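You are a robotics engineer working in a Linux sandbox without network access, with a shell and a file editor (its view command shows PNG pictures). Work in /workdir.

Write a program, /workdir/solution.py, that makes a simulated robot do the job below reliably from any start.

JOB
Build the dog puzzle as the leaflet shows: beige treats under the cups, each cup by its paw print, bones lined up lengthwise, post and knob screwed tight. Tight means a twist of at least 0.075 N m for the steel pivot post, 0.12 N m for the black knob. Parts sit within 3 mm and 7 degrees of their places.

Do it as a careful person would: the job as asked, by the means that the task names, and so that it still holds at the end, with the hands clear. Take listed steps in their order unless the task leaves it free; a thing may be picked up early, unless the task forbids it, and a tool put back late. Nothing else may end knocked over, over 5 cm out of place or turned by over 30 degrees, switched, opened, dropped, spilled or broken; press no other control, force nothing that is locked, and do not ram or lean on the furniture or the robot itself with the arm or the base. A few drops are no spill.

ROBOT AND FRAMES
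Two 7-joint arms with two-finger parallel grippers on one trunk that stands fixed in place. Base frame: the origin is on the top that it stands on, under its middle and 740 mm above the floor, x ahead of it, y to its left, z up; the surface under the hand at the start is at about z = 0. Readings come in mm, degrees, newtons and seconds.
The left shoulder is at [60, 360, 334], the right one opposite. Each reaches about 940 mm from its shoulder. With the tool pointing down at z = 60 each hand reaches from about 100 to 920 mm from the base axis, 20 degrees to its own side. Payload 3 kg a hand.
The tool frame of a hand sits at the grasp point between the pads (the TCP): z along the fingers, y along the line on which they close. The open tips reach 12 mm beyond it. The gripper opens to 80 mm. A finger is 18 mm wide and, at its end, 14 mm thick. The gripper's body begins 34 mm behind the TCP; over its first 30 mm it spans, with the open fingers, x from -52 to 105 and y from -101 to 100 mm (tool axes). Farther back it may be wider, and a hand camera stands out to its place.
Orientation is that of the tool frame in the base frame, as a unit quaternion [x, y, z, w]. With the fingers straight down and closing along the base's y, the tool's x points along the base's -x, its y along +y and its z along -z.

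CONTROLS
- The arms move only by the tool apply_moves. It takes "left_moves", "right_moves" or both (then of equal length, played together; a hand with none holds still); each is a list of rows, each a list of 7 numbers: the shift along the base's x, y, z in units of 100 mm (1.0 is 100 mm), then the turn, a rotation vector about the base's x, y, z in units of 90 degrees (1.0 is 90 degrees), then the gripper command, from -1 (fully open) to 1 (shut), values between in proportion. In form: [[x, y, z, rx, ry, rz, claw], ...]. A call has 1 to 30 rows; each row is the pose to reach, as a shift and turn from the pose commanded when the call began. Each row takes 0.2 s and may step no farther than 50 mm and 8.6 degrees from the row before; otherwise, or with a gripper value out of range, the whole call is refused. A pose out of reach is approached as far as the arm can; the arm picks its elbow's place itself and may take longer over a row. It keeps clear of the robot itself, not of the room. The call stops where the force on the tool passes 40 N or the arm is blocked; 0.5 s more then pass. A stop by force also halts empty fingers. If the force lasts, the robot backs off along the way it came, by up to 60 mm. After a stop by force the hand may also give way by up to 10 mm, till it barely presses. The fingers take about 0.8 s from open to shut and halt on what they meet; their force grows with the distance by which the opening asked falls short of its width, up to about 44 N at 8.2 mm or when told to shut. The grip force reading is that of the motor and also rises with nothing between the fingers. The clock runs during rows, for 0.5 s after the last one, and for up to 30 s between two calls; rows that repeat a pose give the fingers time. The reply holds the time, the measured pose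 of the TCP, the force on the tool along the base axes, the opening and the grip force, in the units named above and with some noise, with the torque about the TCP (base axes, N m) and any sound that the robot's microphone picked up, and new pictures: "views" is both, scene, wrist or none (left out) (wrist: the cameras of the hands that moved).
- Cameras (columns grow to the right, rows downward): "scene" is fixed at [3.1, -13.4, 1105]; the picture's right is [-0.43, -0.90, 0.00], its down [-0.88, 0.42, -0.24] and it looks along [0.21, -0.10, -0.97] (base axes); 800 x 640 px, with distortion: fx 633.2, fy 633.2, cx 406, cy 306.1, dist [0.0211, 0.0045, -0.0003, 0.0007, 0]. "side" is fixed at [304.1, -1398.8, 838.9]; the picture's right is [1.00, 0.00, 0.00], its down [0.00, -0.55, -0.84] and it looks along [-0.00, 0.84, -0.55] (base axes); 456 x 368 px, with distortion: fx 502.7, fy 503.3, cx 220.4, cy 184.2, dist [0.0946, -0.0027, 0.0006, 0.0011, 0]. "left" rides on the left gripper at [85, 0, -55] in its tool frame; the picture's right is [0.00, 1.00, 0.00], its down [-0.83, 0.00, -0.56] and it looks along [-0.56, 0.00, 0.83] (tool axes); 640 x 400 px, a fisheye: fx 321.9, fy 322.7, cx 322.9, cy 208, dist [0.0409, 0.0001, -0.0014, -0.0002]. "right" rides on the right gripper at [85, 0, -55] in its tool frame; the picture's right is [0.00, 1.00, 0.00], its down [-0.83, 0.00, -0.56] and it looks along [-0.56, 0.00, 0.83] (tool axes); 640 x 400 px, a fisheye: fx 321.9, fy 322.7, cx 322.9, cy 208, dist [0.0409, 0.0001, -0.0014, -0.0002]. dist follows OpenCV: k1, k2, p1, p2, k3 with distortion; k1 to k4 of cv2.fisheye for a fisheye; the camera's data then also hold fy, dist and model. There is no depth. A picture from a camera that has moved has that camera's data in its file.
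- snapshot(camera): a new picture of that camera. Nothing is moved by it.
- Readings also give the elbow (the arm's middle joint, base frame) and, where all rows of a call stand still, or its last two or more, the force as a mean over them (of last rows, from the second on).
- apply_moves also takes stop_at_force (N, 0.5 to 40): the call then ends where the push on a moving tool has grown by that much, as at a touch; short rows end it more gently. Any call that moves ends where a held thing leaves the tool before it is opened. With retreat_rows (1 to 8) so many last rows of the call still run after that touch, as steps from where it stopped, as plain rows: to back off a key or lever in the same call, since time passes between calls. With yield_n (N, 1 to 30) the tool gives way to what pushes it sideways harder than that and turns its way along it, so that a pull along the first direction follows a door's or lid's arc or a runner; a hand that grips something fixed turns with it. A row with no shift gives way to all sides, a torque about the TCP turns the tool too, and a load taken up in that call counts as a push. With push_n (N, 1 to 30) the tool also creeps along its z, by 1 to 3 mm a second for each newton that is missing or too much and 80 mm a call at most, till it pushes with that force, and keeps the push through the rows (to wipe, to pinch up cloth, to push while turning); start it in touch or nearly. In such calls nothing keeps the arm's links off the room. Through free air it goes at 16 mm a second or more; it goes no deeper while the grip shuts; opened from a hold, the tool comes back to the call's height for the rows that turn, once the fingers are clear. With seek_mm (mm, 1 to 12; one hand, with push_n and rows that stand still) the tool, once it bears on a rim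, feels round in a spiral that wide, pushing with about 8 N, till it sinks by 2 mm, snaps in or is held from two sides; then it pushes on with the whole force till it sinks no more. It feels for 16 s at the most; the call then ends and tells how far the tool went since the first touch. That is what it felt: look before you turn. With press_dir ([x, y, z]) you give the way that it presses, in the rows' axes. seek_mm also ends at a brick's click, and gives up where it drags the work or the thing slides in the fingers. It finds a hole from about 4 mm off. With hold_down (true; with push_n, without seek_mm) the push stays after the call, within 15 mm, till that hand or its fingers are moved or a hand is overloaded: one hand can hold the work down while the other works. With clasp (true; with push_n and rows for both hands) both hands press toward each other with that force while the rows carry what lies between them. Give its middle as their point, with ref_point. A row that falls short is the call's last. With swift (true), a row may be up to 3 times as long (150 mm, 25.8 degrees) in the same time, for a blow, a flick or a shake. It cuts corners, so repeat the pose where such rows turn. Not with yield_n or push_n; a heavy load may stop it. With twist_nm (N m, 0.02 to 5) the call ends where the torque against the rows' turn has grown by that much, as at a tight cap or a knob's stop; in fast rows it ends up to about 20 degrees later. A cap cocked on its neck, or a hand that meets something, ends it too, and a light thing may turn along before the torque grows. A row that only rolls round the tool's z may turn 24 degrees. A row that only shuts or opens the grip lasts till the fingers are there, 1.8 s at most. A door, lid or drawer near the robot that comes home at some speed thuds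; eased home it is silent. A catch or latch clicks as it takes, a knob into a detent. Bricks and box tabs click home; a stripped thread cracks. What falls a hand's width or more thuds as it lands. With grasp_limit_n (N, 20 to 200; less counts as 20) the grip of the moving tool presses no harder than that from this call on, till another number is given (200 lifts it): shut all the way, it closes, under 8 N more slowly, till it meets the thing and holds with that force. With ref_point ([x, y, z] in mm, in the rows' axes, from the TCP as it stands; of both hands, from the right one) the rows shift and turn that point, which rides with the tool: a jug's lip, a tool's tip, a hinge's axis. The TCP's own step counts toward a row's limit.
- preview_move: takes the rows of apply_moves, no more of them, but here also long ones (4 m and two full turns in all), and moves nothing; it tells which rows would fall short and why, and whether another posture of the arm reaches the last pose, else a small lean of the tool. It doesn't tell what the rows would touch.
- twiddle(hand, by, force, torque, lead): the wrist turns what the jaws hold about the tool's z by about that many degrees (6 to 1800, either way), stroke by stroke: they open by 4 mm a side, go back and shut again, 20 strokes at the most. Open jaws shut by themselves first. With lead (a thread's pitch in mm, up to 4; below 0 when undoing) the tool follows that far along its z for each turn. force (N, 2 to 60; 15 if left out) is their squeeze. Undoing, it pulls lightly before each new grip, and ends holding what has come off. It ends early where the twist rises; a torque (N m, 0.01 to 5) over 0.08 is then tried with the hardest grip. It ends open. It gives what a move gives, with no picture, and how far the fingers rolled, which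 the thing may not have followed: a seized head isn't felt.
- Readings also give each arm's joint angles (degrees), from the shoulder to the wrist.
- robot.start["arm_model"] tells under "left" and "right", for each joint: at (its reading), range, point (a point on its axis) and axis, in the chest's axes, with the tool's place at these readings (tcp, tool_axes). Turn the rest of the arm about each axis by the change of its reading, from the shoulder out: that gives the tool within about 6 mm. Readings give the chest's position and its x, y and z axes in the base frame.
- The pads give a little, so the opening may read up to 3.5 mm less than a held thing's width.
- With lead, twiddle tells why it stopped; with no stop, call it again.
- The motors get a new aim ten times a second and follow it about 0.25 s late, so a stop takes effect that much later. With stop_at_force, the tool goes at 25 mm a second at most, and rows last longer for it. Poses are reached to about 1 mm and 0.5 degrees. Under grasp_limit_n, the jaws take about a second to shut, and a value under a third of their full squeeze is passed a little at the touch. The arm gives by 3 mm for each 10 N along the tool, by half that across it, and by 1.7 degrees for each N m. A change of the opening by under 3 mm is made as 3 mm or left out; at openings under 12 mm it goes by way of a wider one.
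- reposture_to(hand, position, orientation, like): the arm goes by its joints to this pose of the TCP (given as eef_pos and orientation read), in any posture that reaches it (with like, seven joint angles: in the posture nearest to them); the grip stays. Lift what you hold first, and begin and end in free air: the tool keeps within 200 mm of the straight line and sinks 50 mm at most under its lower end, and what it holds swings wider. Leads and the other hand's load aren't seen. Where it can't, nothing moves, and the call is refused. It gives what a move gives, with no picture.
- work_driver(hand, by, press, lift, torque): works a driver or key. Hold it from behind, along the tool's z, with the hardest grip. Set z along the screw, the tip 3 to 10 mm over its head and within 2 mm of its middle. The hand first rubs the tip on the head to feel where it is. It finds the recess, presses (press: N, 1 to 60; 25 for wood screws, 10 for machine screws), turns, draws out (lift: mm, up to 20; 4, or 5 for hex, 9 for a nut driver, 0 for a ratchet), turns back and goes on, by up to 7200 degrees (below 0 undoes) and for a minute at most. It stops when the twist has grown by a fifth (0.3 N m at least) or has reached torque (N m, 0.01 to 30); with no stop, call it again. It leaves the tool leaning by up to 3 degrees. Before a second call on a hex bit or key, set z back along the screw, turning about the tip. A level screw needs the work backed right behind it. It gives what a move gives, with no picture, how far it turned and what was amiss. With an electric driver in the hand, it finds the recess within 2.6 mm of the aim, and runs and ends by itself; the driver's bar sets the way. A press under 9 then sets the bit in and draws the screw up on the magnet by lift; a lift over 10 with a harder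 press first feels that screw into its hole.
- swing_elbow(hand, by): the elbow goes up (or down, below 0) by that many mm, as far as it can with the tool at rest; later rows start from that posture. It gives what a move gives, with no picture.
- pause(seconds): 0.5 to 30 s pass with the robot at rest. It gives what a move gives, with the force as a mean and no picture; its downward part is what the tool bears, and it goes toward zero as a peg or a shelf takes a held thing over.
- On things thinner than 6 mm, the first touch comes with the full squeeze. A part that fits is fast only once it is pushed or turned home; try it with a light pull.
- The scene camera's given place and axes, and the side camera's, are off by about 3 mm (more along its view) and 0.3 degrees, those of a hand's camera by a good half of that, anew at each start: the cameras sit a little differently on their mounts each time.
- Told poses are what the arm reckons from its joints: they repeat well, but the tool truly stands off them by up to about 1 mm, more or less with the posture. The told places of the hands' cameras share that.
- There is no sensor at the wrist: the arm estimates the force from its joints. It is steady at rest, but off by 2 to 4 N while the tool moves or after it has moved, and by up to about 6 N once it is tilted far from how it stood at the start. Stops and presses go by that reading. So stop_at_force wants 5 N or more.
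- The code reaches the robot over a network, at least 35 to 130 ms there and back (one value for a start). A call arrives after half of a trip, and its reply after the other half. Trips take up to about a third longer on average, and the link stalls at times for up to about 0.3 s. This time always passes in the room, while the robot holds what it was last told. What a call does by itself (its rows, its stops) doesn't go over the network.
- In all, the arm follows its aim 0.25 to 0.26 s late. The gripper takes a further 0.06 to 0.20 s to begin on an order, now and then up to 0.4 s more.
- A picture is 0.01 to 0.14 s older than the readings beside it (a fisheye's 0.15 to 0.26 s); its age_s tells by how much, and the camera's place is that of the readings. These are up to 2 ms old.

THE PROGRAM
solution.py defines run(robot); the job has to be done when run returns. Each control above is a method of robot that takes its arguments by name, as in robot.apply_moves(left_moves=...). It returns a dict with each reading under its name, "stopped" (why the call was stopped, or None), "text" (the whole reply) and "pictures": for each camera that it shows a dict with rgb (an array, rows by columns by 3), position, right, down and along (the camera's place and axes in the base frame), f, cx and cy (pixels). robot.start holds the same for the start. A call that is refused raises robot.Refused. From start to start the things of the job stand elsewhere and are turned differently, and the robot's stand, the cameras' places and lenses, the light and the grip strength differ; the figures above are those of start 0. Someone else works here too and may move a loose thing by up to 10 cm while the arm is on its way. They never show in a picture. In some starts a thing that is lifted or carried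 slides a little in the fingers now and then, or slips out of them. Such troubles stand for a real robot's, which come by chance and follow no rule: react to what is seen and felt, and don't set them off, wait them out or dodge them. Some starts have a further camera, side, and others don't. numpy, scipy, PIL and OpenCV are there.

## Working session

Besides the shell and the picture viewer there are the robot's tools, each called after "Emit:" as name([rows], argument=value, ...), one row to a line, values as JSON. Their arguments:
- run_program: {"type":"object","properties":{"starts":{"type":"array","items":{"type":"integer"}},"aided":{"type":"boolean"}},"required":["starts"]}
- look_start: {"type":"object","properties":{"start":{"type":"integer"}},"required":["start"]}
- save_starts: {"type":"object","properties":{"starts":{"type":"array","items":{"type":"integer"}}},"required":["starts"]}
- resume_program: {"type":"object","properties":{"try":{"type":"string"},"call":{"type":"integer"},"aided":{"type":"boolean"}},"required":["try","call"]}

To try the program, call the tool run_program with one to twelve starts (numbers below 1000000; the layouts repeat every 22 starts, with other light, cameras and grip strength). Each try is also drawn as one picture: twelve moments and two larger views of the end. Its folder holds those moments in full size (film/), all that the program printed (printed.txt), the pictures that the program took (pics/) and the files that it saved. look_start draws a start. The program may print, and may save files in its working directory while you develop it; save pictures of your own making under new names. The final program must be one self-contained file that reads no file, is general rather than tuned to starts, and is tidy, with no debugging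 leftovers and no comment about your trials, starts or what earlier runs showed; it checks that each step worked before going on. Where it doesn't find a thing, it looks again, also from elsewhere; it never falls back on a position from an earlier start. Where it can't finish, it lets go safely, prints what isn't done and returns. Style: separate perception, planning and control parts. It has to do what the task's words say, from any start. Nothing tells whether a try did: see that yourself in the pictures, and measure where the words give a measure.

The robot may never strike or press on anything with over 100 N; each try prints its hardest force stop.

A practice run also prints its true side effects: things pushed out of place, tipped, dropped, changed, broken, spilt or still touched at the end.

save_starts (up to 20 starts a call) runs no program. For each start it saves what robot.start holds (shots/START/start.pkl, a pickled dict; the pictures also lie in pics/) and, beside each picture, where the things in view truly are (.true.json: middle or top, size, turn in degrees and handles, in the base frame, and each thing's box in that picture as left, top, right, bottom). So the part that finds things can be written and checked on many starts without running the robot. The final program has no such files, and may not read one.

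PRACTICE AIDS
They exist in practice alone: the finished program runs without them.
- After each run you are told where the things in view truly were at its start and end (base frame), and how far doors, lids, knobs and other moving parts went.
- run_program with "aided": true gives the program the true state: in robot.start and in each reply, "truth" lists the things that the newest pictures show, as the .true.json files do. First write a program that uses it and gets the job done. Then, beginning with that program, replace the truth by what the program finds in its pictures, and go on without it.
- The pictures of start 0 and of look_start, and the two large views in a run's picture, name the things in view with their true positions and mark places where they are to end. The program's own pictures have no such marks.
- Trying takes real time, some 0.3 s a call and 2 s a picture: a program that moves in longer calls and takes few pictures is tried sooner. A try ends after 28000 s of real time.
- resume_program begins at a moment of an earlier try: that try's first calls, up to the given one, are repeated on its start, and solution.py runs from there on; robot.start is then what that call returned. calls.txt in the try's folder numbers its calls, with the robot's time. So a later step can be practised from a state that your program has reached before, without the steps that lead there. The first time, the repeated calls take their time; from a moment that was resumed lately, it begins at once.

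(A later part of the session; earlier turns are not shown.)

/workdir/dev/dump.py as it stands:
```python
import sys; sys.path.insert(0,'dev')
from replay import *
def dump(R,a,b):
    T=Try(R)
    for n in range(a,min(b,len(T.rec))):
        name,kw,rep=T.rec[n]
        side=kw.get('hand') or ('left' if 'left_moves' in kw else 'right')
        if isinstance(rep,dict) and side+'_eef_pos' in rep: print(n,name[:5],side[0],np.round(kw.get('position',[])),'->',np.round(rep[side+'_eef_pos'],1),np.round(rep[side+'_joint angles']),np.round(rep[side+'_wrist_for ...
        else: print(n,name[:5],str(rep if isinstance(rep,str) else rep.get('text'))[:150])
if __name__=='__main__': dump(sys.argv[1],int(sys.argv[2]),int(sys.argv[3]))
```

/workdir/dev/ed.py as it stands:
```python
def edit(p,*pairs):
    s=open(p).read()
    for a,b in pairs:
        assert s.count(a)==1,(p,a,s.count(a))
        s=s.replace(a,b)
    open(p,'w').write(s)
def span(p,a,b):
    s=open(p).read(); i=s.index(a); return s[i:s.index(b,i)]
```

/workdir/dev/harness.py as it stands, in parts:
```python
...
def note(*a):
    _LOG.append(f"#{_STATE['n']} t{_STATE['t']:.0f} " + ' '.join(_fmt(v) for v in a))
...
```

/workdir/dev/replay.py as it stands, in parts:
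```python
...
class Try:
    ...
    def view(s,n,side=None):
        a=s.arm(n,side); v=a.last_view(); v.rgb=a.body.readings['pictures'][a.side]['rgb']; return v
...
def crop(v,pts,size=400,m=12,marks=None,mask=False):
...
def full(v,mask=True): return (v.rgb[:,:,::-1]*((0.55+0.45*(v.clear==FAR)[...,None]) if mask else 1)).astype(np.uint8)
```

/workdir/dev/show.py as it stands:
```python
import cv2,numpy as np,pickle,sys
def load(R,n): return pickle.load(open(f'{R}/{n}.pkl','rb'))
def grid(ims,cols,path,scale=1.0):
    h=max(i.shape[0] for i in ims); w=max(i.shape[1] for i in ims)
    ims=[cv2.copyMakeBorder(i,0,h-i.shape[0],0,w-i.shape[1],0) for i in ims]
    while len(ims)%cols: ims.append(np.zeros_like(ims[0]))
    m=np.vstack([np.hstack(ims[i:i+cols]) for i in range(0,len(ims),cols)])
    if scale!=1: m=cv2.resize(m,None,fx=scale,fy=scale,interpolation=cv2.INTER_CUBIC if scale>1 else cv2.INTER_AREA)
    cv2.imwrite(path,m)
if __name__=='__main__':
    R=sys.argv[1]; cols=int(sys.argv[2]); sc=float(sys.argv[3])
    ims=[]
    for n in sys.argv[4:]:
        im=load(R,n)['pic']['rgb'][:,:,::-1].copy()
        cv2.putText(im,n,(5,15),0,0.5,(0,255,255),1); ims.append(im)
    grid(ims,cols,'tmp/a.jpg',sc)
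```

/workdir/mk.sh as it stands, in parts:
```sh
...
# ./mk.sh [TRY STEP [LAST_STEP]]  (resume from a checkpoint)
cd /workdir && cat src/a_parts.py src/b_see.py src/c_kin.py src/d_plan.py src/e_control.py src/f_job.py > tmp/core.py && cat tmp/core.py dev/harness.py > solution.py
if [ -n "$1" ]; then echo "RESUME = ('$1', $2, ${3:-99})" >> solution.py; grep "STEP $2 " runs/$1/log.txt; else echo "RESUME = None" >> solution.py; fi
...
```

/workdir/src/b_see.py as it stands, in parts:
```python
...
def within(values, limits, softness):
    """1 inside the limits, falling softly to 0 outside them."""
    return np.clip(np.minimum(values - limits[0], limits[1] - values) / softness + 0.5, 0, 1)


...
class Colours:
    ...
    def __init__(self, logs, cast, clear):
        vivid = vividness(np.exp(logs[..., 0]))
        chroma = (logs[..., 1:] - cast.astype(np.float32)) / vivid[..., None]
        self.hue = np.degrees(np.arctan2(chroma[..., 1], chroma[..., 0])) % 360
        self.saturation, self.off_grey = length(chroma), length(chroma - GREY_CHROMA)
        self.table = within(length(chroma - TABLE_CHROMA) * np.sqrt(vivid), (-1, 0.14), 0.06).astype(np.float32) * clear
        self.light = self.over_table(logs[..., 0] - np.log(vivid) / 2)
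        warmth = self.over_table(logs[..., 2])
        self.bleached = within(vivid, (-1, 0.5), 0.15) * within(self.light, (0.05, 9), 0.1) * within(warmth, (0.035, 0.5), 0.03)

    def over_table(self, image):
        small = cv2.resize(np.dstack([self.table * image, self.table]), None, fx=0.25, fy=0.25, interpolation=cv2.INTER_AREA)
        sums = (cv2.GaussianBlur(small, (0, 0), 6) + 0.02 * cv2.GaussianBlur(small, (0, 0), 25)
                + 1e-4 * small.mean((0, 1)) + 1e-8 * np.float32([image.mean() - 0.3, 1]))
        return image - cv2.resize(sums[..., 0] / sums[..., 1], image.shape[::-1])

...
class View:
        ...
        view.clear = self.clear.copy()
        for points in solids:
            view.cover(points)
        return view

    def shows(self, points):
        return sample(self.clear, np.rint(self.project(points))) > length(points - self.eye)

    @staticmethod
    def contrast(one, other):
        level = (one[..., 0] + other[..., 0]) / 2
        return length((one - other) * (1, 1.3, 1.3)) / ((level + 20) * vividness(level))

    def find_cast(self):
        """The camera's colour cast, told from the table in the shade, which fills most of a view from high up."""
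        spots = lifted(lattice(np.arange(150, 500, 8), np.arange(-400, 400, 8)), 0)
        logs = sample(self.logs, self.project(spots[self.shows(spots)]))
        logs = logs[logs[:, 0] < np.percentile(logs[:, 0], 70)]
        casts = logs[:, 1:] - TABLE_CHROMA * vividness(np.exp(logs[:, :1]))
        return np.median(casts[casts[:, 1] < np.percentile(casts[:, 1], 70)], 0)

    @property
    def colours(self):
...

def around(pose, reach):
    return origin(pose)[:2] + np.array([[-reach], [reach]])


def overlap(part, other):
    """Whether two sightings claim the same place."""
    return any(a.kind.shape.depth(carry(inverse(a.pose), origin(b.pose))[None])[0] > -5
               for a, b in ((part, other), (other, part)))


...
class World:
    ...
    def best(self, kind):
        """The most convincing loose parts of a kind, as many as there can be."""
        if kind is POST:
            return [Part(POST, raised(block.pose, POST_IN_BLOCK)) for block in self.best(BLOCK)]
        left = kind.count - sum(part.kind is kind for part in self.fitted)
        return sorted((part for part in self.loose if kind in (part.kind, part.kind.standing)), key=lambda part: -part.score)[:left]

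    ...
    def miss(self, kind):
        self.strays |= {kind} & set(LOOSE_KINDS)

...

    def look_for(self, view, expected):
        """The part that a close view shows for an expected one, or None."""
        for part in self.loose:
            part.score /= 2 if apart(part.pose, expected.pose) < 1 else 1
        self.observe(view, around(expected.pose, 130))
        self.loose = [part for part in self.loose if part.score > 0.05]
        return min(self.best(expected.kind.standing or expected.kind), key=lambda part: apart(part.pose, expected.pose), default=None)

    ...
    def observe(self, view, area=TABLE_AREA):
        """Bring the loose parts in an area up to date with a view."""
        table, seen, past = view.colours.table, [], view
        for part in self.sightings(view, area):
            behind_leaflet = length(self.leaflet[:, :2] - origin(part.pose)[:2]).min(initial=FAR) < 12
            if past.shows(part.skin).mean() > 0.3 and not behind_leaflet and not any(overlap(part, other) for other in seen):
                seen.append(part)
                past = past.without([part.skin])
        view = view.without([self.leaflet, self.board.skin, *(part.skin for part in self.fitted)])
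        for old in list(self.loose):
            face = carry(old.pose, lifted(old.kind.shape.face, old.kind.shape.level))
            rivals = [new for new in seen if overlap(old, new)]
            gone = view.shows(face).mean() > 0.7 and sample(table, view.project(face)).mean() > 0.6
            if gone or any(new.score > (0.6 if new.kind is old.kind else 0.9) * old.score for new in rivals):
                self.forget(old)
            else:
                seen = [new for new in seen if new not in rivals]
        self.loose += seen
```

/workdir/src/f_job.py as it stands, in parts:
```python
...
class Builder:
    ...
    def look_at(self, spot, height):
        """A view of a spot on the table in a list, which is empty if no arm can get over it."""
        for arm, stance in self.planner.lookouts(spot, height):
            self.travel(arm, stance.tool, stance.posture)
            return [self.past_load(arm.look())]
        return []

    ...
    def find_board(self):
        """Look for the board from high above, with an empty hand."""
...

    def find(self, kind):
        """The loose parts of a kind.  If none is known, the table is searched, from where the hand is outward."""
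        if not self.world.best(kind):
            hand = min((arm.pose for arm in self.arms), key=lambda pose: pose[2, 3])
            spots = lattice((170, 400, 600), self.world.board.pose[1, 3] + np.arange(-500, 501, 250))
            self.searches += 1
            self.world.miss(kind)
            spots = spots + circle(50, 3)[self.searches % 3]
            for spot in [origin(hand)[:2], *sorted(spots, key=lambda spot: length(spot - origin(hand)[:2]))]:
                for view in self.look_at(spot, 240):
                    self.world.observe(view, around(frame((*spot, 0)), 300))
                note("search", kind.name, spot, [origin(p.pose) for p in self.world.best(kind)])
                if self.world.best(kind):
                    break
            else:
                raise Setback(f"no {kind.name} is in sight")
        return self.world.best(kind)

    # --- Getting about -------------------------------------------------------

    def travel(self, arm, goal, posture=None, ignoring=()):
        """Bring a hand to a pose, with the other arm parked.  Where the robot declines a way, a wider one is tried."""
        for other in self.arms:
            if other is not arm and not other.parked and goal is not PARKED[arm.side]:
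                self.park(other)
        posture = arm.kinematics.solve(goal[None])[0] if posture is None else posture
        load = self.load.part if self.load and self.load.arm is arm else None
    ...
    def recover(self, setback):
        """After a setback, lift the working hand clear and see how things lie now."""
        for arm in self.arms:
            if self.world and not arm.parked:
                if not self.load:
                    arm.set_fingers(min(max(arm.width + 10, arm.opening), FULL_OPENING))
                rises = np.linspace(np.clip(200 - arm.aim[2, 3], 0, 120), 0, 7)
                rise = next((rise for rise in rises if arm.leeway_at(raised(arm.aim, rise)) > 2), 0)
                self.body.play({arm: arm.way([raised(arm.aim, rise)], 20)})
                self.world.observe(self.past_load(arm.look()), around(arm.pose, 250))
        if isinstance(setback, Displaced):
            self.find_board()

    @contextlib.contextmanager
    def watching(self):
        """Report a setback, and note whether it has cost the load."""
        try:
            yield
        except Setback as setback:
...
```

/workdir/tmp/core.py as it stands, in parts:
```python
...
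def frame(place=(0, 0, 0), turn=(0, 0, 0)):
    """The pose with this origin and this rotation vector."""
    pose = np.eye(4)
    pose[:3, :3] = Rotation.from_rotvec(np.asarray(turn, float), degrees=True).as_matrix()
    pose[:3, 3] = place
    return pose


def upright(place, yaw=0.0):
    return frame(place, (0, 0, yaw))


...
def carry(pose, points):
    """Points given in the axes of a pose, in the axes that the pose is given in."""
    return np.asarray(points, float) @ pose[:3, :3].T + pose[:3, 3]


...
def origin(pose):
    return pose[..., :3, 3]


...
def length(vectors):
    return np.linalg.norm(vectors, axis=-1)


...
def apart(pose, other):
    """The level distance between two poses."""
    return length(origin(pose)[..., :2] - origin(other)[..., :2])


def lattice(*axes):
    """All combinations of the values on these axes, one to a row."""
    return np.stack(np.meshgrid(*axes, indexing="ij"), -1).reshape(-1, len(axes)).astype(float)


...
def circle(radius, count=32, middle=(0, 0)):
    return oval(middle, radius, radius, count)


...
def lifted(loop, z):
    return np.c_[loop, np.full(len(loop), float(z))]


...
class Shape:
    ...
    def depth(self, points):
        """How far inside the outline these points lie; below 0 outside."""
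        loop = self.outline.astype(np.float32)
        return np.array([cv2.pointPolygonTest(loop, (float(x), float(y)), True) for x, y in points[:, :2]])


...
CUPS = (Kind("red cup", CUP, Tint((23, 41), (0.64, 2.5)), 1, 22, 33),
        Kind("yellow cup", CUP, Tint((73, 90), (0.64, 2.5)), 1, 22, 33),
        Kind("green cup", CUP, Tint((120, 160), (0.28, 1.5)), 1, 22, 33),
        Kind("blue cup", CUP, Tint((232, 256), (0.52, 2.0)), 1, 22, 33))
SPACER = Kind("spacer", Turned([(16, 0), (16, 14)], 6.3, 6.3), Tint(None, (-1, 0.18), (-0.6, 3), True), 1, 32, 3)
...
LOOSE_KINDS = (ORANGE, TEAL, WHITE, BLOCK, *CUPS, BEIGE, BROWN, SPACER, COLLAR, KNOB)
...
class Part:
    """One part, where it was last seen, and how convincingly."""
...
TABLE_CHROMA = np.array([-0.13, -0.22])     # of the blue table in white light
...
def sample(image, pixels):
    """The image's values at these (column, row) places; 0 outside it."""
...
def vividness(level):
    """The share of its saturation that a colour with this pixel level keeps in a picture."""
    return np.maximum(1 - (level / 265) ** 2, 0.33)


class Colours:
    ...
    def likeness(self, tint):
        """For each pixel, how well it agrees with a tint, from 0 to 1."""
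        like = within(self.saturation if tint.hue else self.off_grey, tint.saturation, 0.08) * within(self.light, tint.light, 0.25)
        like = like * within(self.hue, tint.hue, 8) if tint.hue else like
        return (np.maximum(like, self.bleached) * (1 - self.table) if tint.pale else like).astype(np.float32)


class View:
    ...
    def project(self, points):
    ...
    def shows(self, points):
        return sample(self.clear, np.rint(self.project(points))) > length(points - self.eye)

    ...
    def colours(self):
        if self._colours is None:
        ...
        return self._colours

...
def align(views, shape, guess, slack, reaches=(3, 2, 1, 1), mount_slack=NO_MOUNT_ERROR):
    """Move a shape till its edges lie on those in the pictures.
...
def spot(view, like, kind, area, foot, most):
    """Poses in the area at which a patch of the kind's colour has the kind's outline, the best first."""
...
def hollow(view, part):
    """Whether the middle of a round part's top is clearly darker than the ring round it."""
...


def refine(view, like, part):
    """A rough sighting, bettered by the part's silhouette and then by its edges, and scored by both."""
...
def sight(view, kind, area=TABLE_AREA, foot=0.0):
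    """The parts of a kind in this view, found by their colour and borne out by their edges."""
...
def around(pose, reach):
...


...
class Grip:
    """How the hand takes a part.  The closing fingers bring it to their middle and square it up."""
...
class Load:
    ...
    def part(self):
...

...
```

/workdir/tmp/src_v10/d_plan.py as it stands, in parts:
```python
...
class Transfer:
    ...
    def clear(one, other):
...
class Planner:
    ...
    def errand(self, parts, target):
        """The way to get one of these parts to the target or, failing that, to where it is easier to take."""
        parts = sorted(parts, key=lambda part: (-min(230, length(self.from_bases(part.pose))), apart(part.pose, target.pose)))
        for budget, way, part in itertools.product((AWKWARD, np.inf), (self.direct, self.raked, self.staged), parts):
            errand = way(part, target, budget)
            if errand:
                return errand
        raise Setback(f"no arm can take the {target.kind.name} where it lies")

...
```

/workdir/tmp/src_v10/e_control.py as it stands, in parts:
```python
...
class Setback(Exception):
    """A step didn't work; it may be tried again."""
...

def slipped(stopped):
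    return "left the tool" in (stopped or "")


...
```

```bash
cd /workdir && cat > /tmp/a.py <<'E'
import sys; sys.path.insert(0,'/workdir/dev')
from replay import *
T=Try('051_start341')
for n in (175,178):
    v=T.view(n,'left'); print(n,'cast',v.cast)
    c=v.colours
    pose=upright((139,-234,0))
    for nm,pts in (('top',lifted(circle(11,12),14)),('tab',lifted(circle(30,12),0))):
        px=v.project(carry(pose,pts))
        print(nm,'rgb',sample(v.rgb.astype(np.float32),px).mean(0),'off',np.median(sample(c.off_grey,px)),'sat',np.median(sample(c.saturation,px)),'hue',np.median(sample(c.hue,px)),'light',np.median(sample(c.light,px)),'table',np.median(sample(c.table,px)),'like',np.median(sample(c.likeness(SPACER.tint),px)))
    like=c.likeness(SPACER.tint)
    sp=spot(v,like,SPACER,around(pose,130),0,5)
    for p in sp:
        r=refine(v,like,p); print('  ',origin(p.pose),round(p.score,2),origin(r.pose),round(r.score,2),hollow(v,r))
    for k in LOOSE_KINDS:
        for p in sight(v,k,around(pose,30)): print('  sight',k.name,origin(p.pose),p.score)
    if n==178: cv2.imwrite('/workdir/tmp/v.png',np.hstack([(like*255).astype(np.uint8),(c.table*255).astype(np.uint8)]))
E
python3 /tmp/a.py; cat dev/t_see.py; cat dev/tints.py
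```

```text
175 cast [0.04 0.09]
top rgb [151.16 147.64 140.55] off 0.15534718740247216 sat 0.07770163 hue 238.57718 light 0.63285565 table 0.0 like 0.7405707
tab rgb [76.84 87.39 97.25] off 0.4064074702248508 sat 0.32922685 hue 239.64711 light -0.0972669 table 0.9956317 like 0.0
   [ 137.5 -235.5    0. ] 0.73 [ 139.09 -234.32    0.  ] 0.36 True
   [ 262.  -184.5    0. ] 0.44 [ 262.96 -179.59    0.  ] 0.06 False
   [ 214.  -361.5    0. ] 0.42 [ 212.34 -359.6     0.  ] 0.05 False
   [ 259. -369.    0.] 0.37 [ 257.3  -374.65    0.  ] 0.06 False
   [ 256.  -278.5    0. ] 0.37 [ 259.29 -279.62    0.  ] 0.02 False
  sight spacer [ 139.09 -234.33    0.  ] 0.3560965955257416
178 cast [0.04 0.09]
top rgb [147.94 148.23 145.31] off 0.20540961335195543 sat 0.1280404 hue 240.77405 light 0.5118123 table 1.0 like 0.0
tab rgb [ 82.56  95.38 107.55] off 0.457834934835983 sat 0.38057345 hue 239.06996 light -0.010100642 table 0.5482878 like 0.0
   [ 223. -360.    0.] 0.21 [ 224.81 -365.5     0.  ] 0.02 False
"""Detection on labelled pictures. python3 dev/t_see.py TAG  (uses tmp/core.py) ; compare: python3 dev/t_see.py A B"""
import sys; sys.path.insert(0,'dev')
import os; os.environ['OMP_NUM_THREADS']=os.environ['OPENBLAS_NUM_THREADS']='1'
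from colours import *
cv2.setNumThreads(1)
SUN=['042_start202','042_start205','042_start206','042_start214','042_start220','042_start236','042_start239','038_start182','038_start195','038_start196']
DULL=['038_start177','038_start180','038_start183','038_start187','038_start190','038_start197','042_start250','042_start213']
def one(R):
    T=Try(R); extras(T); out=[]; pics=[k for k in T.files if k[1] in('left','right') and k[0]>0]
    seen=T.calls(r' seen | search ') if R[:3]=='038' else []
    pics=[k for k in pics if k[0]<=3]+([k for k in pics if k[0]>21][:12] if R[:3]=='042' else [k for k in pics if k[0] in seen][:24])
    b=T.truth(2,'board')[0]; board=upright((*b['centre'][:2],0),b['yaw'])
    W=World(board,*find_surroundings([T.view(n,c) for n,c in pics[:4]],board))
    for n,c in pics:
        v=T.view(n,c); allp=things(T,n); arm=T.arm(n,c)
        W.fitted=[Part(NAMES[t['name'].split()[0]],upright((*t['centre'][:2],t['foot_top_z'][0]),t['yaw'])) for t in T.truth(n) if t['foot_top_z'][0]>5 and t['name'].split()[0] in NAMES]
        if n>(T.calls('STEP 8 ') or [999])[0]: allp=allp+[p for _,p in T.extra]
        area=TABLE_AREA if n<=3 else around(arm.pose,130 if arm.pose[2,3]<150 else 250)
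        W.loose=[]; W.observe(v,area); vv=v.without([W.board.skin,W.leaflet]); used=set()
        for p in allp:
            hit=[s for s in W.loose if s.kind is p.kind and apart(s.pose,p.pose)<9]; used|=set(map(id,hit))
            top=carry(p.pose,lifted(p.kind.shape.outline,p.kind.shape.level)); xy=origin(p.pose)[:2]
            late=n>(T.calls('STEP 8 ') or [999])[0] and p.kind in OTHER.values()
            if vv.shows(top).mean()>.9 and (xy>area[0]).all() and (xy<area[1]).all() and not (late and not hit):
                out.append((R,n,c,p.kind.name,tuple(xy.round()),hit[0].score if hit else 0,apart(hit[0].pose,p.pose) if hit else np.nan,length(origin(p.pose)-v.eye),np.exp(sample(v.logs,v.project(carry(p.pose,lifted(p.kind.shape.outline*1.8,0))))[:,0].mean())))
        out+=[(R,n,c,'FP '+s.kind.name,tuple(origin(s.pose)[:2].round()),s.score,np.nan,length(origin(s.pose)-v.eye),0) for s in W.loose if id(s) not in used and not any(s.kind is p.kind and apart(s.pose,p.pose)<30 for p in allp)]
    return out
def report(tag):
    rows=pickle.load(open(f'tmp/see_{tag}.pkl','rb')); print('==',tag)
    for k in sorted({r[3] for r in rows if r[3][:2]!='FP'}):
        s=''
        for name,sel in (('far',lambda r:r[7]>400 and r[8]<120),('near',lambda r:r[7]<=400 and r[8]<120),('sunfar',lambda r:r[7]>400 and r[8]>=120),('sunnear',lambda r:r[7]<=400 and r[8]>=120)):
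            sc=np.array([r[5] for r in rows if r[3]==k and sel(r)]); s+=f' {name} {int((sc>0).sum()):3}/{len(sc):3} {sc[sc>0].mean() if (sc>0).any() else 0:.2f}' if len(sc) else ' '*(len(name)+14)
        fp=[r[5] for r in rows if r[3]=='FP '+k]; print(f'{k:13}{s} FP {len(fp)} {max(fp,default=0):.2f}')
if __name__=='__main__':
    if len(sys.argv)==2:
        import multiprocessing as mp
        with mp.Pool(2) as P: pickle.dump(sum(P.map(one,SUN+DULL,1),[]),open(f'tmp/see_{sys.argv[1]}.pkl','wb'))
    for t in sys.argv[1:]: report(t)
"""Measured colours of each kind, in the survey views and at the close looks, against the tints' limits."""
import sys; sys.path.insert(0,'dev')
from replay import *
K={k.name:k for k in (*LOOSE_KINDS,)}
rows=[]; done=set()
for d in sorted(glob.glob('/workdir/runs/04[2-9]_*')+glob.glob('/workdir/runs/03[2-8]_*')+glob.glob('/workdir/runs/05*'))[::-1]:
    try: T=Try(os.path.basename(d))
    except Exception: continue
    if T.rec[1][0]=='skipped' or (2,'left') not in T.files or d.split('_')[-1] in done: continue
    done.add(d.split('_')[-1]); kind=None
    for l in T.log:
        m=re.search(r' plan (.*?) \[([^\]]*)\] (left|right) \S+ (\S+) (Grip.*?\))',l)
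        if m: kind=K.get(m[1]); head=float(m[4]); skew=float((re.search(r'skew=([-\d.]+)',m[5]) or [0,0])[1]); continue
        m=re.search(r'#(\d+) t\d+ seen \[([^\]]*)\] (\S+) (\S+) (\w+)',l)
        if m and kind:
            n=int(m[1]); P=upright(np.array(m[2].split(),float),head-skew if kind.shape.period else 0)
            try: v=T.view(n)
            except Exception: continue
            pts=carry(P,lifted(kind.shape.face[kind.shape.depth(kind.shape.face)>2.5],kind.shape.level)); ok=v.shows(pts)
            if ok.mean()<.5: continue
            px=v.project(pts[ok]); c=v.colours
            rows.append((os.path.basename(d),n,kind.name,float(m[3]),m[5],*[np.median(sample(x.astype(np.float32),np.rint(px))) for x in (c.hue,c.saturation,c.light,c.likeness(kind.tint),c.bleached)]))
pickle.dump(rows,open('tmp/tints.pkl','wb'))
for name,k in K.items():
    R=[r for r in rows if r[2]==name]
    if not R: continue
    X=np.array([r[5:] for r in R]); S=np.array([r[3] for r in R]); X=X[X[:,4]<.5]
    q=lambda j:np.percentile(X[:,j],[0,3,50,97,100]).round(2 if j else 0).tolist()
    print(f'{name:12}',len(R),'hue',q(0),k.tint.hue,'sat',q(1),k.tint.saturation,'light',q(2),k.tint.light,'score',np.percentile(S,[0,5,50]).round(2).tolist())
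```

View /workdir/tmp/v.png

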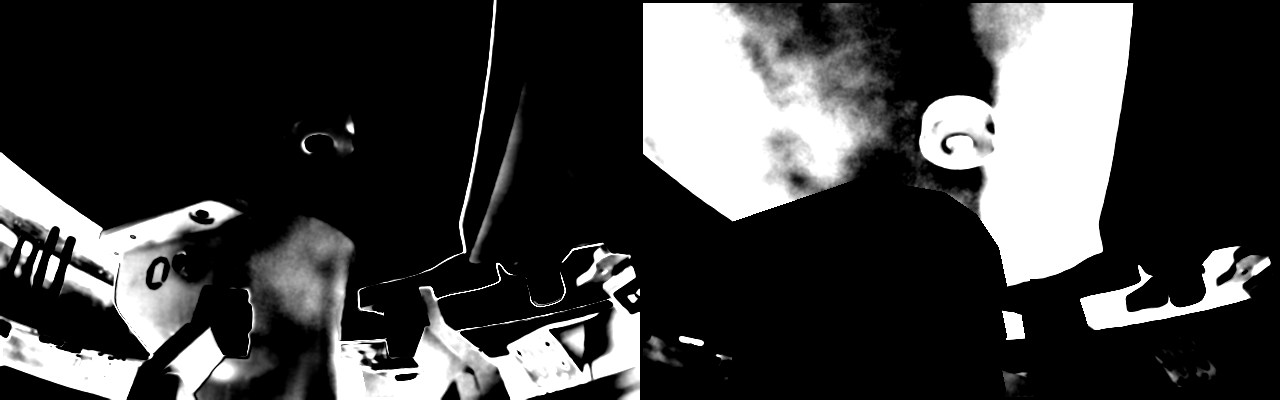

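```bash
cd /workdir && python3 dev/dump.py 051_start342 82 88 | cut -c1-200; cat > /tmp/a.py <<'E'
import sys; sys.path.insert(0,'/workdir/dev')
from replay import *
T=Try('051_start342')
ims=[]
for (n,c) in sorted(T.files):
    if 83<=n<=88 and c in('left','right'):
        v=T.view(n,c); im=full(v).copy()
        uv=v.project(np.array([(473,277,20)],float))[0]; cv2.circle(im,tuple(int(x) for x in uv),16,(255,0,255),1)
        cv2.putText(im,f'{n} {c}',(5,20),0,0.6,(0,0,255),2); ims.append(im)
        k=CUPS[1]; like=v.colours.likeness(k.tint)
        for p in spot(v,like,k,around(upright((473,277,0)),40),0,3):
            r=refine(v,like,p); print(n,origin(p.pose),p.score,origin(r.pose),r.score)
grid(ims,2,'/workdir/tmp/v.png')
E
python3 /tmp/a.py
```

```text
82 apply r [] -> [472.1 282.1  78. ] [ 53.  51.   3.  85.  42.  31. -84.] [ 0. -0. -1.] 0.0 stopped in row 3 (right hand): 
83 apply r [] -> [472.1 282.1  78. ] [ 53.  51.   3.  85.  42.  31. -84.] [ 0. -0. -1.] 10.1 None 
84 apply r [] -> [472.  281.8 198.1] [ 54.  38.   0.  88.  37.  39. -76.] [ 0. -0. -0.] 10.1 None 
85 apply r [] -> [472.1 282.  198. ] [ 54.  38.   1.  88.  37.  39. -76.] [ 0. -0. -0.] 10.1 None P
86 apply r [] -> [472.1 282.  198.1] [ 54.  38.   1.  88.  37.  39. -76.] [-0. -0. -0.] 19.9 None 
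87 apply r [] -> [472.1 281.7 199.7] [ 54.  38.   0.  88.  36.  39. -76.] [-0.  0. -0.] 19.9 None 
85 [470. 293.   0.] 0.71543026 [468.43 293.92   0.  ] 0.05013173568748428
88 [470. 294.   0.] 0.6822471 [468.85 294.18   0.  ] 0.03824955079613662
```

View /workdir/tmp/v.png

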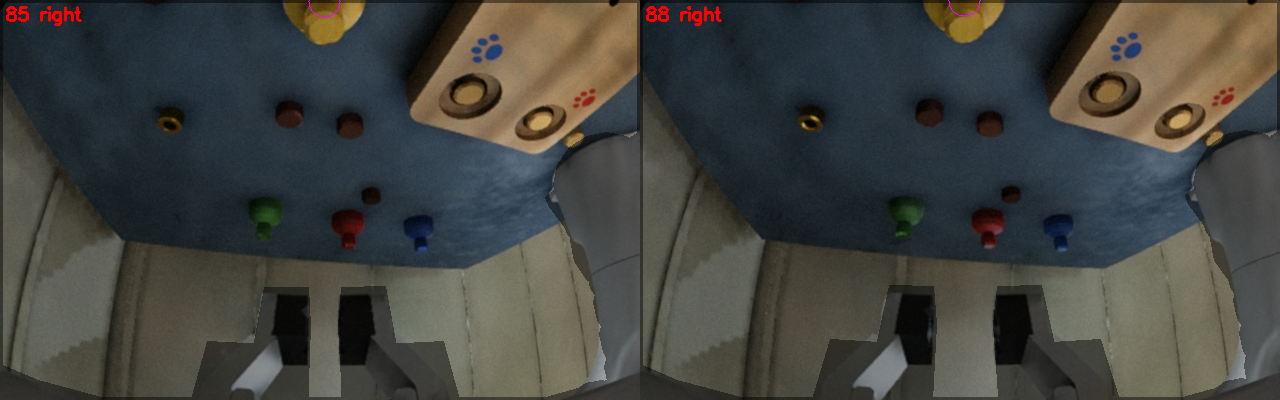

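```bash
cd /workdir && cp -r src tmp/src_v11 && cat > dev/localcast.py <<'E'
"""Raw colours of parts and of the table round them at the close looks."""
import sys; sys.path.insert(0,'dev')
import os; os.environ['OMP_NUM_THREADS']=os.environ['OPENBLAS_NUM_THREADS']='1'
from replay import *
cv2.setNumThreads(1)
K={k.name:k for k in LOOSE_KINDS}
def one(d):
    rows=[]
    try: T=Try(os.path.basename(d))
    except Exception: return rows
    if T.rec[1][0]=='skipped' or (2,'left') not in T.files: return rows
    kind=None
    for l in T.log:
        m=re.search(r' plan (.*?) \[([^\]]*)\] (left|right) \S+ (\S+) (Grip.*?\))',l)
        if m: kind=K.get(m[1]); head=float(m[4]); skew=float((re.search(r'skew=([-\d.]+)',m[5]) or [0,0])[1]); continue
        m=re.search(r'#(\d+) t\d+ seen \[([^\]]*)\] (\S+) (\S+) (\w+)',l)
        if m and kind:
            n=int(m[1]); P=upright(np.array(m[2].split(),float),head-skew if kind.shape.period else 0)
            rows.append((os.path.basename(d),n,kind.name,P))
    return rows
if __name__=='__main__':
    ds={}
    for d in sorted(glob.glob('/workdir/runs/04[2-9]_*')+glob.glob('/workdir/runs/03[2-8]_*')+glob.glob('/workdir/runs/05*')):
        r=one(d)
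        if r: ds[d.split('_')[-1]]=r
    rows=sum(ds.values(),[])+[('051_start341',178,'spacer',upright((139,-234,0)))]
    pickle.dump(rows,open('tmp/close_looks.pkl','wb')); print(len(ds),len(rows))
E
python3 dev/localcast.py
cat > dev/lc2.py <<'E'
import sys; sys.path.insert(0,'dev')
import os; os.environ['OMP_NUM_THREADS']=os.environ['OPENBLAS_NUM_THREADS']='1'
from replay import *
cv2.setNumThreads(1)
import multiprocessing as mp, itertools
K={k.name:k for k in LOOSE_KINDS}
def one(g):
    T=Try(g[0][0]); out=[]
    for R,n,name,P in g:
        kind=K[name]
        try: v=T.view(n)
        except Exception: continue
        pts=carry(P,lifted(kind.shape.face[kind.shape.depth(kind.shape.face)>2.5],kind.shape.level)); ok=v.shows(pts)
        if ok.mean()<.5: continue
        f=np.median(sample(v.logs,v.project(pts[ok])),0)
        rings=[]
        for gaps in ((12,18,24),(30,45,60)):
            ring=carry(P,np.vstack([lifted(circle(kind.shape.radius+g,40),0) for g in gaps])); ring=ring[v.shows(ring)]
            L=sample(v.logs,v.project(ring)); ch=(L[:,1:]-v.cast)/vividness(np.exp(L[:,:1])); L=L[ch[:,1]<-0.03]
            rings.append(np.median(L,0) if len(L)>10 else np.full(3,np.nan))
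        out.append((R,n,name,v.cast,f,*rings))
    return out
rows=pickle.load(open('tmp/close_looks.pkl','rb')); rows.sort(key=lambda r:r[0])
with mp.Pool(2) as P: res=sum(P.map(one,[list(g) for _,g in itertools.groupby(rows,lambda r:r[0])],1),[])
pickle.dump(res,open('tmp/lc.pkl','wb'))
E
time python3 dev/lc2.py
cat > /tmp/a.py <<'E'
import sys; sys.path.insert(0,'dev')
from replay import *
res=pickle.load(open('tmp/lc.pkl','rb'))
for name in sorted({r[2] for r in res}):
    R=[r for r in res if r[2]==name and np.isfinite(r[5]).all() and np.isfinite(r[6]).all() and np.exp(r[4][0])<215]
    cast,f,t1,t2=(np.array([r[k] for r in R]) for k in (3,4,5,6))
    viv=lambda L:vividness(np.exp(L[:,:1]))
    s=f'{name:12} {len(R):3}'
    g=(f[:,1:]-cast)/viv(f)
    for nm,x in (('glob',g),('near',(f[:,1:]-(t1[:,1:]-TABLE_CHROMA*viv(t1)))/viv(f)),('near2',g-((t1[:,1:]-cast)/viv(t1)-TABLE_CHROMA)),('far2',g-((t2[:,1:]-cast)/viv(t2)-TABLE_CHROMA))):
        d=length(x-np.median(x,0)); s+=f' | {nm} {np.median(x,0)} {np.percentile(d,[50,95,100])}'
    print(s)
t=np.array([(r[5][1:]-r[3])/vividness(np.exp(r[5][0])) for r in res]); t=t[np.isfinite(t).all(1)]
print('table',np.percentile(t,[0,1,5,50,95,99,100],axis=0).T)
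E
python3 /tmp/a.py
```

```text
48 914
beige treat  183 | glob [0.2  0.59] [0.04 0.12 0.25] | near [0.22 0.61] [0.03 0.09 0.38] | near2 [0.22 0.61] [0.03 0.1  0.38] | far2 [0.22 0.61] [0.03 0.09 0.36]
blue cup      50 | glob [-0.36 -0.74] [0.04 0.09 0.26] | near [-0.33 -0.69] [0.03 0.09 0.18] | near2 [-0.33 -0.69] [0.03 0.09 0.18] | far2 [-0.34 -0.7 ] [0.04 0.1  0.21]
brown treat  180 | glob [0.38 0.41] [0.03 0.07 0.11] | near [0.37 0.4 ] [0.03 0.06 0.09] | near2 [0.37 0.4 ] [0.03 0.06 0.09] | far2 [0.38 0.4 ] [0.03 0.06 0.08]
collar        45 | glob [0.2  0.91] [0.05 0.19 0.33] | near [0.21 0.93] [0.05 0.18 0.28] | near2 [0.21 0.94] [0.06 0.18 0.27] | far2 [0.2  0.92] [0.06 0.17 0.28]
green cup     49 | glob [-0.38  0.34] [0.04 0.07 0.09] | near [-0.38  0.32] [0.05 0.08 0.09] | near2 [-0.38  0.32] [0.05 0.08 0.1 ] | far2 [-0.38  0.33] [0.04 0.08 0.09]
knob          61 | glob [0.03 0.03] [0.02 0.07 0.08] | near [0.01 0.02] [0.03 0.1  0.11] | near2 [0.01 0.02] [0.03 0.1  0.12] | far2 [0.02 0.02] [0.03 0.09 0.1 ]
orange bone   73 | glob [0.49 0.94] [0.06 0.23 0.38] | near [0.49 0.94] [0.07 0.27 0.42] | near2 [0.49 0.94] [0.07 0.24 0.41] | far2 [0.49 0.95] [0.07 0.25 0.41]
red cup       51 | glob [0.9 0.6] [0.04 0.1  0.17] | near [0.89 0.58] [0.04 0.12 0.19] | near2 [0.89 0.58] [0.04 0.12 0.19] | far2 [0.9  0.59] [0.05 0.13 0.19]
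spacer        52 | glob [0.03 0.06] [0.03 0.08 0.21] | near [0.03 0.06] [0.02 0.09 0.11] | near2 [0.03 0.06] [0.02 0.08 0.11] | far2 [0.03 0.05] [0.03 0.06 0.09]
teal bone     48 | glob [-0.63 -0.33] [0.05 0.17 0.31] | near [-0.65 -0.33] [0.05 0.18 0.28] | near2 [-0.65 -0.33] [0.04 0.18 0.28] | far2 [-0.66 -0.35] [0.04 0.18 0.29]
white bone    54 | glob [0.07 0.08] [0.03 0.22 0.27] | near [0.04 0.09] [0.03 0.26 0.3 ] | near2 [0.05 0.08] [0.02 0.26 0.3 ] | far2 [0.05 0.08] [0.02 0.24 0.29]
yellow cup    60 | glob [0.2  1.09] [0.04 0.14 0.22] | near [0.2  1.09] [0.05 0.16 0.2 ] | near2 [0.2  1.09] [0.05 0.16 0.2 ] | far2 [0.2 1.1] [0.05 0.16 0.2 ]
table [[-0.21 -0.19 -0.17 -0.13 -0.08 -0.05 -0.02]
 [-0.36 -0.32 -0.29 -0.22 -0.17 -0.15 -0.11]]
real	0m20.689s
user	0m38.046s
sys	0m1.462s
```

```bash
cd /workdir && cat > dev/t_close.py <<'E'
"""Scores at the recorded close looks. python3 dev/t_close.py TAG | compare: A B"""
import sys; sys.path.insert(0,'dev')
import os; os.environ['OMP_NUM_THREADS']=os.environ['OPENBLAS_NUM_THREADS']='1'
from replay import *
cv2.setNumThreads(1)
import multiprocessing as mp, itertools
K={k.name:k for k in LOOSE_KINDS}
def one(g):
    T=Try(g[0][0]); out=[]
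    for R,n,name,P in g:
        try: v=T.view(n)
        except Exception: continue
        s=[p for p in sight(v,K[name],around(P,15)) if apart(p.pose,P)<6]
        out.append((R,n,name,s[0].score if s else 0))
    return out
if len(sys.argv)==2:
    rows=pickle.load(open('tmp/close_looks.pkl','rb')); rows.sort(key=lambda r:r[0])
    with mp.Pool(2) as P: pickle.dump(sum(P.map(one,[list(g) for _,g in itertools.groupby(rows,lambda r:r[0])],1),[]),open(f'tmp/close_{sys.argv[1]}.pkl','wb'))
for t in sys.argv[1:]:
    res=pickle.load(open(f'tmp/close_{t}.pkl','rb')); print('==',t)
    for name in sorted({r[2] for r in res}):
        s=np.array([r[3] for r in res if r[2]==name]); print(f'{name:12} miss {(s==0).sum()}/{len(s)}',np.percentile(s[s>0],[0,5,50]).round(2),[r[:2] for r in res if r[2]==name and r[3]==0][:4])
E
time python3 dev/t_close.py old; python3 dev/t_see.py cur
```

```text
== old
beige treat  miss 1/190 [0.37 0.58 0.69] [('045_start276', 98)]
blue cup     miss 1/50 [0.55 0.59 0.71] [('044_start196', 111)]
brown treat  miss 0/180 [0.53 0.6  0.68] []
collar       miss 0/45 [0.53 0.57 0.68] []
green cup    miss 0/49 [0.46 0.61 0.69] []
knob         miss 6/61 [0.27 0.34 0.62] [('036_start10', 57), ('037_start50', 94), ('037_start50', 96), ('037_start50', 100)]
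orange bone  miss 0/73 [0.62 0.67 0.82] []
red cup      miss 0/51 [0.45 0.6  0.69] []
spacer       miss 2/52 [0.39 0.57 0.75] [('037_start50', 190), ('051_start341', 178)]
teal bone    miss 0/48 [0.69 0.73 0.82] []
white bone   miss 5/54 [0.61 0.64 0.79] [('043_start197', 333), ('043_start197', 340), ('043_start197', 353), ('043_start197', 360)]
yellow cup   miss 1/61 [0.61 0.65 0.72] [('051_start331', 134)]
== cur
beige treat   far 205/211 0.52 near 256/256 0.62 sunfar  58/ 58 0.58 sunnear  50/ 50 0.57 FP 4 0.42
blue cup      far  45/ 45 0.64 near  46/ 46 0.65 sunfar  13/ 13 0.72 sunnear  10/ 10 0.66 FP 0 0.00
brown treat   far 319/322 0.50 near 265/265 0.61                                          FP 1 0.27
collar        far  68/ 73 0.56 near  34/ 35 0.68 sunfar   9/  9 0.53 sunnear   5/  5 0.71 FP 0 0.00
green cup     far  68/ 68 0.61 near  15/ 15 0.71                                          FP 0 0.00
knob          far  59/ 67 0.59 near  27/ 27 0.67                                          FP 3 0.32
orange bone   far  24/ 24 0.77 near  13/ 13 0.79 sunfar   6/  7 0.68                      FP 0 0.00
post's block  far  55/ 67 0.69 near  29/ 30 0.73                                          FP 0 0.00
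red cup       far  73/ 73 0.55 near  55/ 55 0.65                                          FP 0 0.00
spacer        far  68/ 68 0.71 near  29/ 30 0.78 sunfar   1/  2 0.71                      FP 1 0.28
teal bone     far  43/ 43 0.83 near  12/ 12 0.84                                          FP 0 0.00
white bone    far  42/ 43 0.76 near  15/ 15 0.81                                          FP 3 0.28
yellow cup    far  72/ 72 0.55 near  25/ 25 0.65                                          FP 0 0.00
real	0m46.190s
user	1m27.228s
sys	0m0.902s
```

```bash
cd /workdir && python3 - <<'E'
import sys; sys.path.insert(0,'dev')
from ed import edit
edit('src/b_see.py',('''        chroma = (logs[..., 1:] - cast.astype(np.float32)) / vivid[..., None]
''','''        chroma = (logs[..., 1:] - cast.astype(np.float32)) / vivid[..., None]
        self.table = within(length(chroma - 1.25 * TABLE_CHROMA), (-1, 0.2), 0.06).astype(np.float32) * clear
        chroma -= 0.7 * (np.dstack([self.of_table(chroma[..., k]) for k in (0, 1)]) - TABLE_CHROMA)     # the local light's colour
'''),
('''        self.light = self.over_table(logs[..., 0] - np.log(vivid) / 2)
        warmth = self.over_table(logs[..., 2])
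''','''        self.light, warmth = (image - self.of_table(image) for image in (logs[..., 0] - np.log(vivid) / 2, logs[..., 2]))
'''),
('''    def over_table(self, image):
''','''    def of_table(self, image):
        """For each pixel, the image's mean over the table near by."""
'''),
("        return image - cv2.resize(sums","        return cv2.resize(sums"))
E
./mk.sh && python3 dev/t_close.py loc && python3 dev/t_see.py loc
```

```text
2124 tmp/core.py
== loc
beige treat  miss 1/190 [0.46 0.58 0.69] [('045_start276', 98)]
blue cup     miss 1/50 [0.55 0.57 0.69] [('044_start196', 111)]
brown treat  miss 0/180 [0.54 0.6  0.68] []
collar       miss 0/45 [0.55 0.58 0.69] []
green cup    miss 0/49 [0.46 0.58 0.69] []
knob         miss 6/61 [0.26 0.35 0.62] [('036_start10', 57), ('037_start50', 94), ('037_start50', 96), ('037_start50', 100)]
orange bone  miss 0/73 [0.58 0.67 0.82] []
red cup      miss 0/51 [0.45 0.58 0.68] []
spacer       miss 2/52 [0.53 0.59 0.75] [('037_start50', 190), ('051_start341', 178)]
teal bone    miss 0/48 [0.69 0.73 0.82] []
white bone   miss 5/54 [0.61 0.64 0.79] [('043_start197', 333), ('043_start197', 340), ('043_start197', 353), ('043_start197', 360)]
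yellow cup   miss 1/61 [0.63 0.65 0.72] [('051_start331', 134)]
== loc
beige treat   far 205/211 0.54 near 256/256 0.62 sunfar  58/ 58 0.62 sunnear  50/ 50 0.58 FP 10 0.42
blue cup      far  45/ 45 0.62 near  46/ 46 0.64 sunfar  13/ 13 0.70 sunnear  10/ 10 0.65 FP 0 0.00
brown treat   far 318/322 0.49 near 265/265 0.61                                          FP 0 0.00
collar        far  67/ 73 0.57 near  34/ 35 0.68 sunfar   9/  9 0.51 sunnear   5/  5 0.68 FP 0 0.00
green cup     far  68/ 68 0.61 near  15/ 15 0.71                                          FP 0 0.00
knob          far  57/ 67 0.59 near  27/ 27 0.67                                          FP 4 0.33
orange bone   far  24/ 24 0.77 near  13/ 13 0.79 sunfar   6/  7 0.71                      FP 0 0.00
post's block  far  57/ 67 0.71 near  27/ 29 0.75                                          FP 0 0.00
red cup       far  73/ 73 0.54 near  54/ 55 0.65                                          FP 0 0.00
spacer        far  68/ 68 0.72 near  30/ 30 0.79 sunfar   1/  2 0.63                      FP 1 0.32
teal bone     far  43/ 43 0.83 near  12/ 12 0.83                                          FP 0 0.00
white bone    far  42/ 43 0.76 near  15/ 15 0.81                                          FP 2 0.38
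yellow cup    far  72/ 72 0.56 near  25/ 25 0.65                                          FP 0 0.00
```

```bash
cd /workdir && cat > /tmp/a.py <<'E'
import sys; sys.path.insert(0,'/workdir/dev')
from replay import *
K={k.name:k for k in LOOSE_KINDS}
rows=pickle.load(open('tmp/close_looks.pkl','rb'))
ims=[]
for R,n in (('051_start341',178),('037_start50',190),('045_start276',98),('044_start196',111),('036_start10',57),('037_start50',94)):
    _,_,name,pose=[r for r in rows if r[:2]==(R,n)][0]; kind=K[name]
    T=Try(R); v=T.view(n); c=v.colours
    px=v.project(carry(pose,lifted(circle(kind.shape.radius*.7,12),kind.shape.level)))
    print(R,n,name,'off %.2f sat %.2f hue %.0f light %.2f table %.2f like %.2f'%tuple(np.median(sample(x.astype(np.float32),px)) for x in (c.off_grey,c.saturation,c.hue,c.light,c.table,c.likeness(kind.tint))))
    like=c.likeness(kind.tint)
    for p in spot(v,like,kind,around(pose,15),0,2):
        r=refine(v,like,p); print('  ',origin(p.pose),round(p.score,2),origin(r.pose),round(r.score,2),hollow(v,r))
    f=align([v],kind.shape,pose,(3,3,0,0,0,0)); print('   edges',f.support,f.shown)
    ims.append(crop(v,carry(pose,kind.shape.skin),300,40))
grid(ims,3,'/workdir/tmp/v.png')
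E
python3 /tmp/a.py
```

```text
051_start341 178 spacer off 0.20 sat 0.13 hue 242 light 0.09 table 0.91 like 0.00
   edges 0.967391304347826 1.0
037_start50 190 spacer off 0.01 sat 0.08 hue 49 light 0.54 table 0.00 like 1.00
   [440.5  96.3   0. ] 0.69 [442.57 100.77   0.  ] 0.26 False
   [444.  110.3   0. ] 0.69 [442.56 100.64   0.  ] 0.21 False
   edges 0.33695652173913043 1.0
045_start276 98 beige treat off 0.53 sat 0.60 hue 71 light 0.44 table 0.00 like 1.00
   [187.  270.9   0. ] 1.0 [187.9 270.9   0. ] 0.22 False
   [220.  293.4   0. ] 0.68 [223.14 292.42   0.  ] 0.05 False
   edges 0.8301886792452831 1.0
044_start196 111 blue cup off 0.64 sat 0.56 hue 246 light -0.54 table 0.00 like 0.99
   [369.2 386.5   0. ] 0.64 [371.27 382.14   0.  ] 0.07 False
   edges 0.24479166666666666 1.0
036_start10 57 knob off 0.13 sat 0.06 hue 208 light -0.70 table 0.00 like 1.00
   [472.9 -37.7   0. ] 0.54 [467.12 -44.35   0.  ] 0.34 False
   [456.9 -53.7   0. ] 0.48 [466.3  -44.27   0.  ] 0.26 False
   edges 0.33962264150943394 1.0
037_start50 94 knob off 0.07 sat 0.04 hue 106 light -0.66 table 0.00 like 1.00
   [491.5 -76.    0. ] 0.57 [491.02 -71.64   0.  ] 0.2 False
   [488.  -58.5   0. ] 0.55 [489.22 -73.55   0.  ] 0.23 False
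   edges 0.3867924528301887 1.0
```

View /workdir/tmp/v.png

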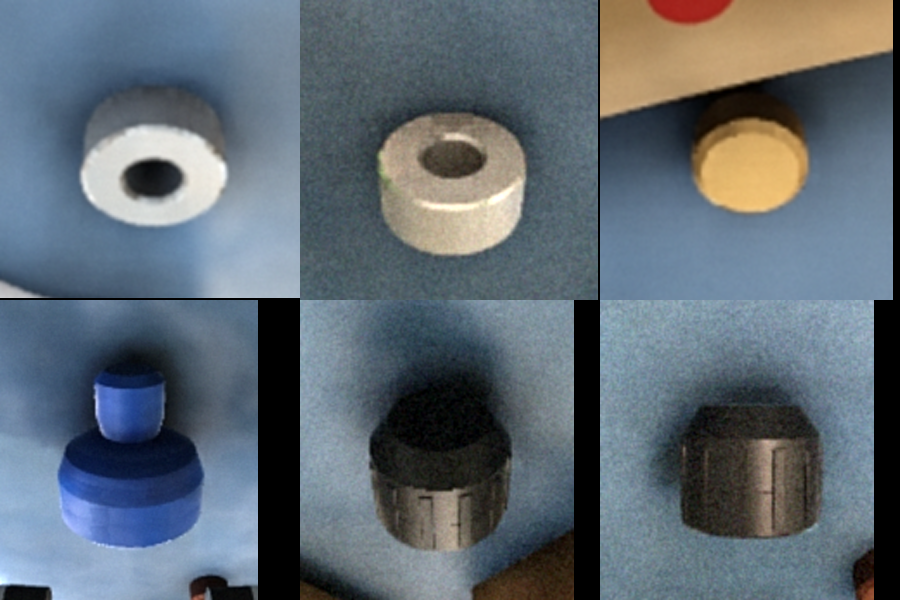

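```bash
cd /workdir && cp tmp/src_v11/b_see.py src/b_see.py && python3 - <<'E'
import sys; sys.path.insert(0,'dev')
from ed import edit
edit('src/b_see.py',
('''def around(pose, reach):''','''def recognise(view, part):
    """A part that its edges alone show to be still about where it was, in a list, which is empty if they don't."""
    fit = align([view], part.kind.shape, part.pose, (4, 4, 0, 0, 0, 4 if part.kind.shape.period else 0), (4, 2, 1))
    return [Part(part.kind, fit.pose, 0.55 * fit.support)] if fit.support > 0.75 and fit.shown > 0.7 else []


def around(pose, reach):'''),
('''        for old in list(self.loose):
            face''','''        for old in list(self.loose):
            if within(origin(old.pose)[:2], area, 1).all() and not any(overlap(old, new) for new in seen):
                seen += recognise(view, old)
            face'''),
('''            gone = view.shows(face).mean() > 0.7 and sample(table, view.project(face)).mean() > 0.6
''','''            gone = view.shows(face).mean() > 0.7 and sample(table, view.project(face)).mean() > 0.6
'''))
E
grep -n "def observe" -A24 src/b_see.py
```

```text
468:    def observe(self, view, area=TABLE_AREA):
469-        """Bring the loose parts in an area up to date with a view."""
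470-        table, seen, past = view.colours.table, [], view
471-        for part in self.sightings(view, area):
472-            behind_leaflet = length(self.leaflet[:, :2] - origin(part.pose)[:2]).min(initial=FAR) < 12
473-            if past.shows(part.skin).mean() > 0.3 and not behind_leaflet and not any(overlap(part, other) for other in seen):
474-                seen.append(part)
475-                past = past.without([part.skin])
476-        view = view.without([self.leaflet, self.board.skin, *(part.skin for part in self.fitted)])
477-        for old in list(self.loose):
478-            if within(origin(old.pose)[:2], area, 1).all() and not any(overlap(old, new) for new in seen):
479-                seen += recognise(view, old)
480-            face = carry(old.pose, lifted(old.kind.shape.face, old.kind.shape.level))
481-            rivals = [new for new in seen if overlap(old, new)]
482-            gone = view.shows(face).mean() > 0.7 and sample(table, view.project(face)).mean() > 0.6
483-            if gone or any(new.score > (0.6 if new.kind is old.kind else 0.9) * old.score for new in rivals):
484-                self.forget(old)
485-            else:
486-                seen = [new for new in seen if new not in rivals]
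487-        self.loose += seen
488-
489-
```

```bash
cd /workdir && python3 - <<'E'
import sys; sys.path.insert(0,'dev')
from ed import edit
edit('src/e_control.py',('''def slipped(stopped):''','''class Unreachable(Setback):
    """No way is found to take a part."""


def slipped(stopped):'''))
edit('src/d_plan.py',('raise Setback(f"no arm can take','raise Unreachable(f"no arm can take'))
s=open('src/f_job.py').read()
a=s.index('    def find(self, kind):'); b=s.index('    # --- Getting about')
s=s[:a]+'''    def search(self, enough=lambda: False):
        """Look over the table, from where the hand is outward, and each time from slightly different places."""
        hand = origin(min((arm.pose for arm in self.arms), key=lambda pose: pose[2, 3]))[:2]
        self.searches += 1
        spots = lattice((170, 400, 600), self.world.board.pose[1, 3] + np.arange(-500, 501, 250)) + circle(50, 3)[self.searches % 3]
        for spot in [hand, *sorted(spots, key=lambda spot: length(spot - hand))]:
            for view in self.look_at(spot, 240):
                self.world.observe(view, around(frame((*spot, 0)), 300))
            note("search", spot, bool(enough()))
            if enough():
                return

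    def find(self, kind):
        """The loose parts of a kind.  If none is known, the table is searched."""
        if not self.world.best(kind):
            self.world.miss(kind)
            self.search(lambda: self.world.best(kind))
        if not self.world.best(kind):
            raise Setback(f"no {kind.name} is in sight")
        return self.world.best(kind)

'''+s[b:]
s=s.replace('''            self.find_board()

''','''            self.find_board()
        if isinstance(setback, Unreachable):
            self.planner.failed.clear()
            self.world.doubt(self.world.loose)
            self.search()

''')
open('src/f_job.py','w').write(s)
edit('src/b_see.py',('''        for part in self.loose:
            part.score /= 2 if apart(part.pose, expected.pose) < 1 else 1
''','''        self.doubt(part for part in self.loose if apart(part.pose, expected.pose) < 1)
'''),('''    def look_for(self, view, expected):''','''    @staticmethod
    def doubt(parts):
        """Let new sightings outweigh these."""
        for part in parts:
            part.score /= 2

    def look_for(self, view, expected):'''))
E
./mk.sh 051_start341 9 9
```

```text
#173 t394 STEP 9 spacer
2146 tmp/core.py
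```

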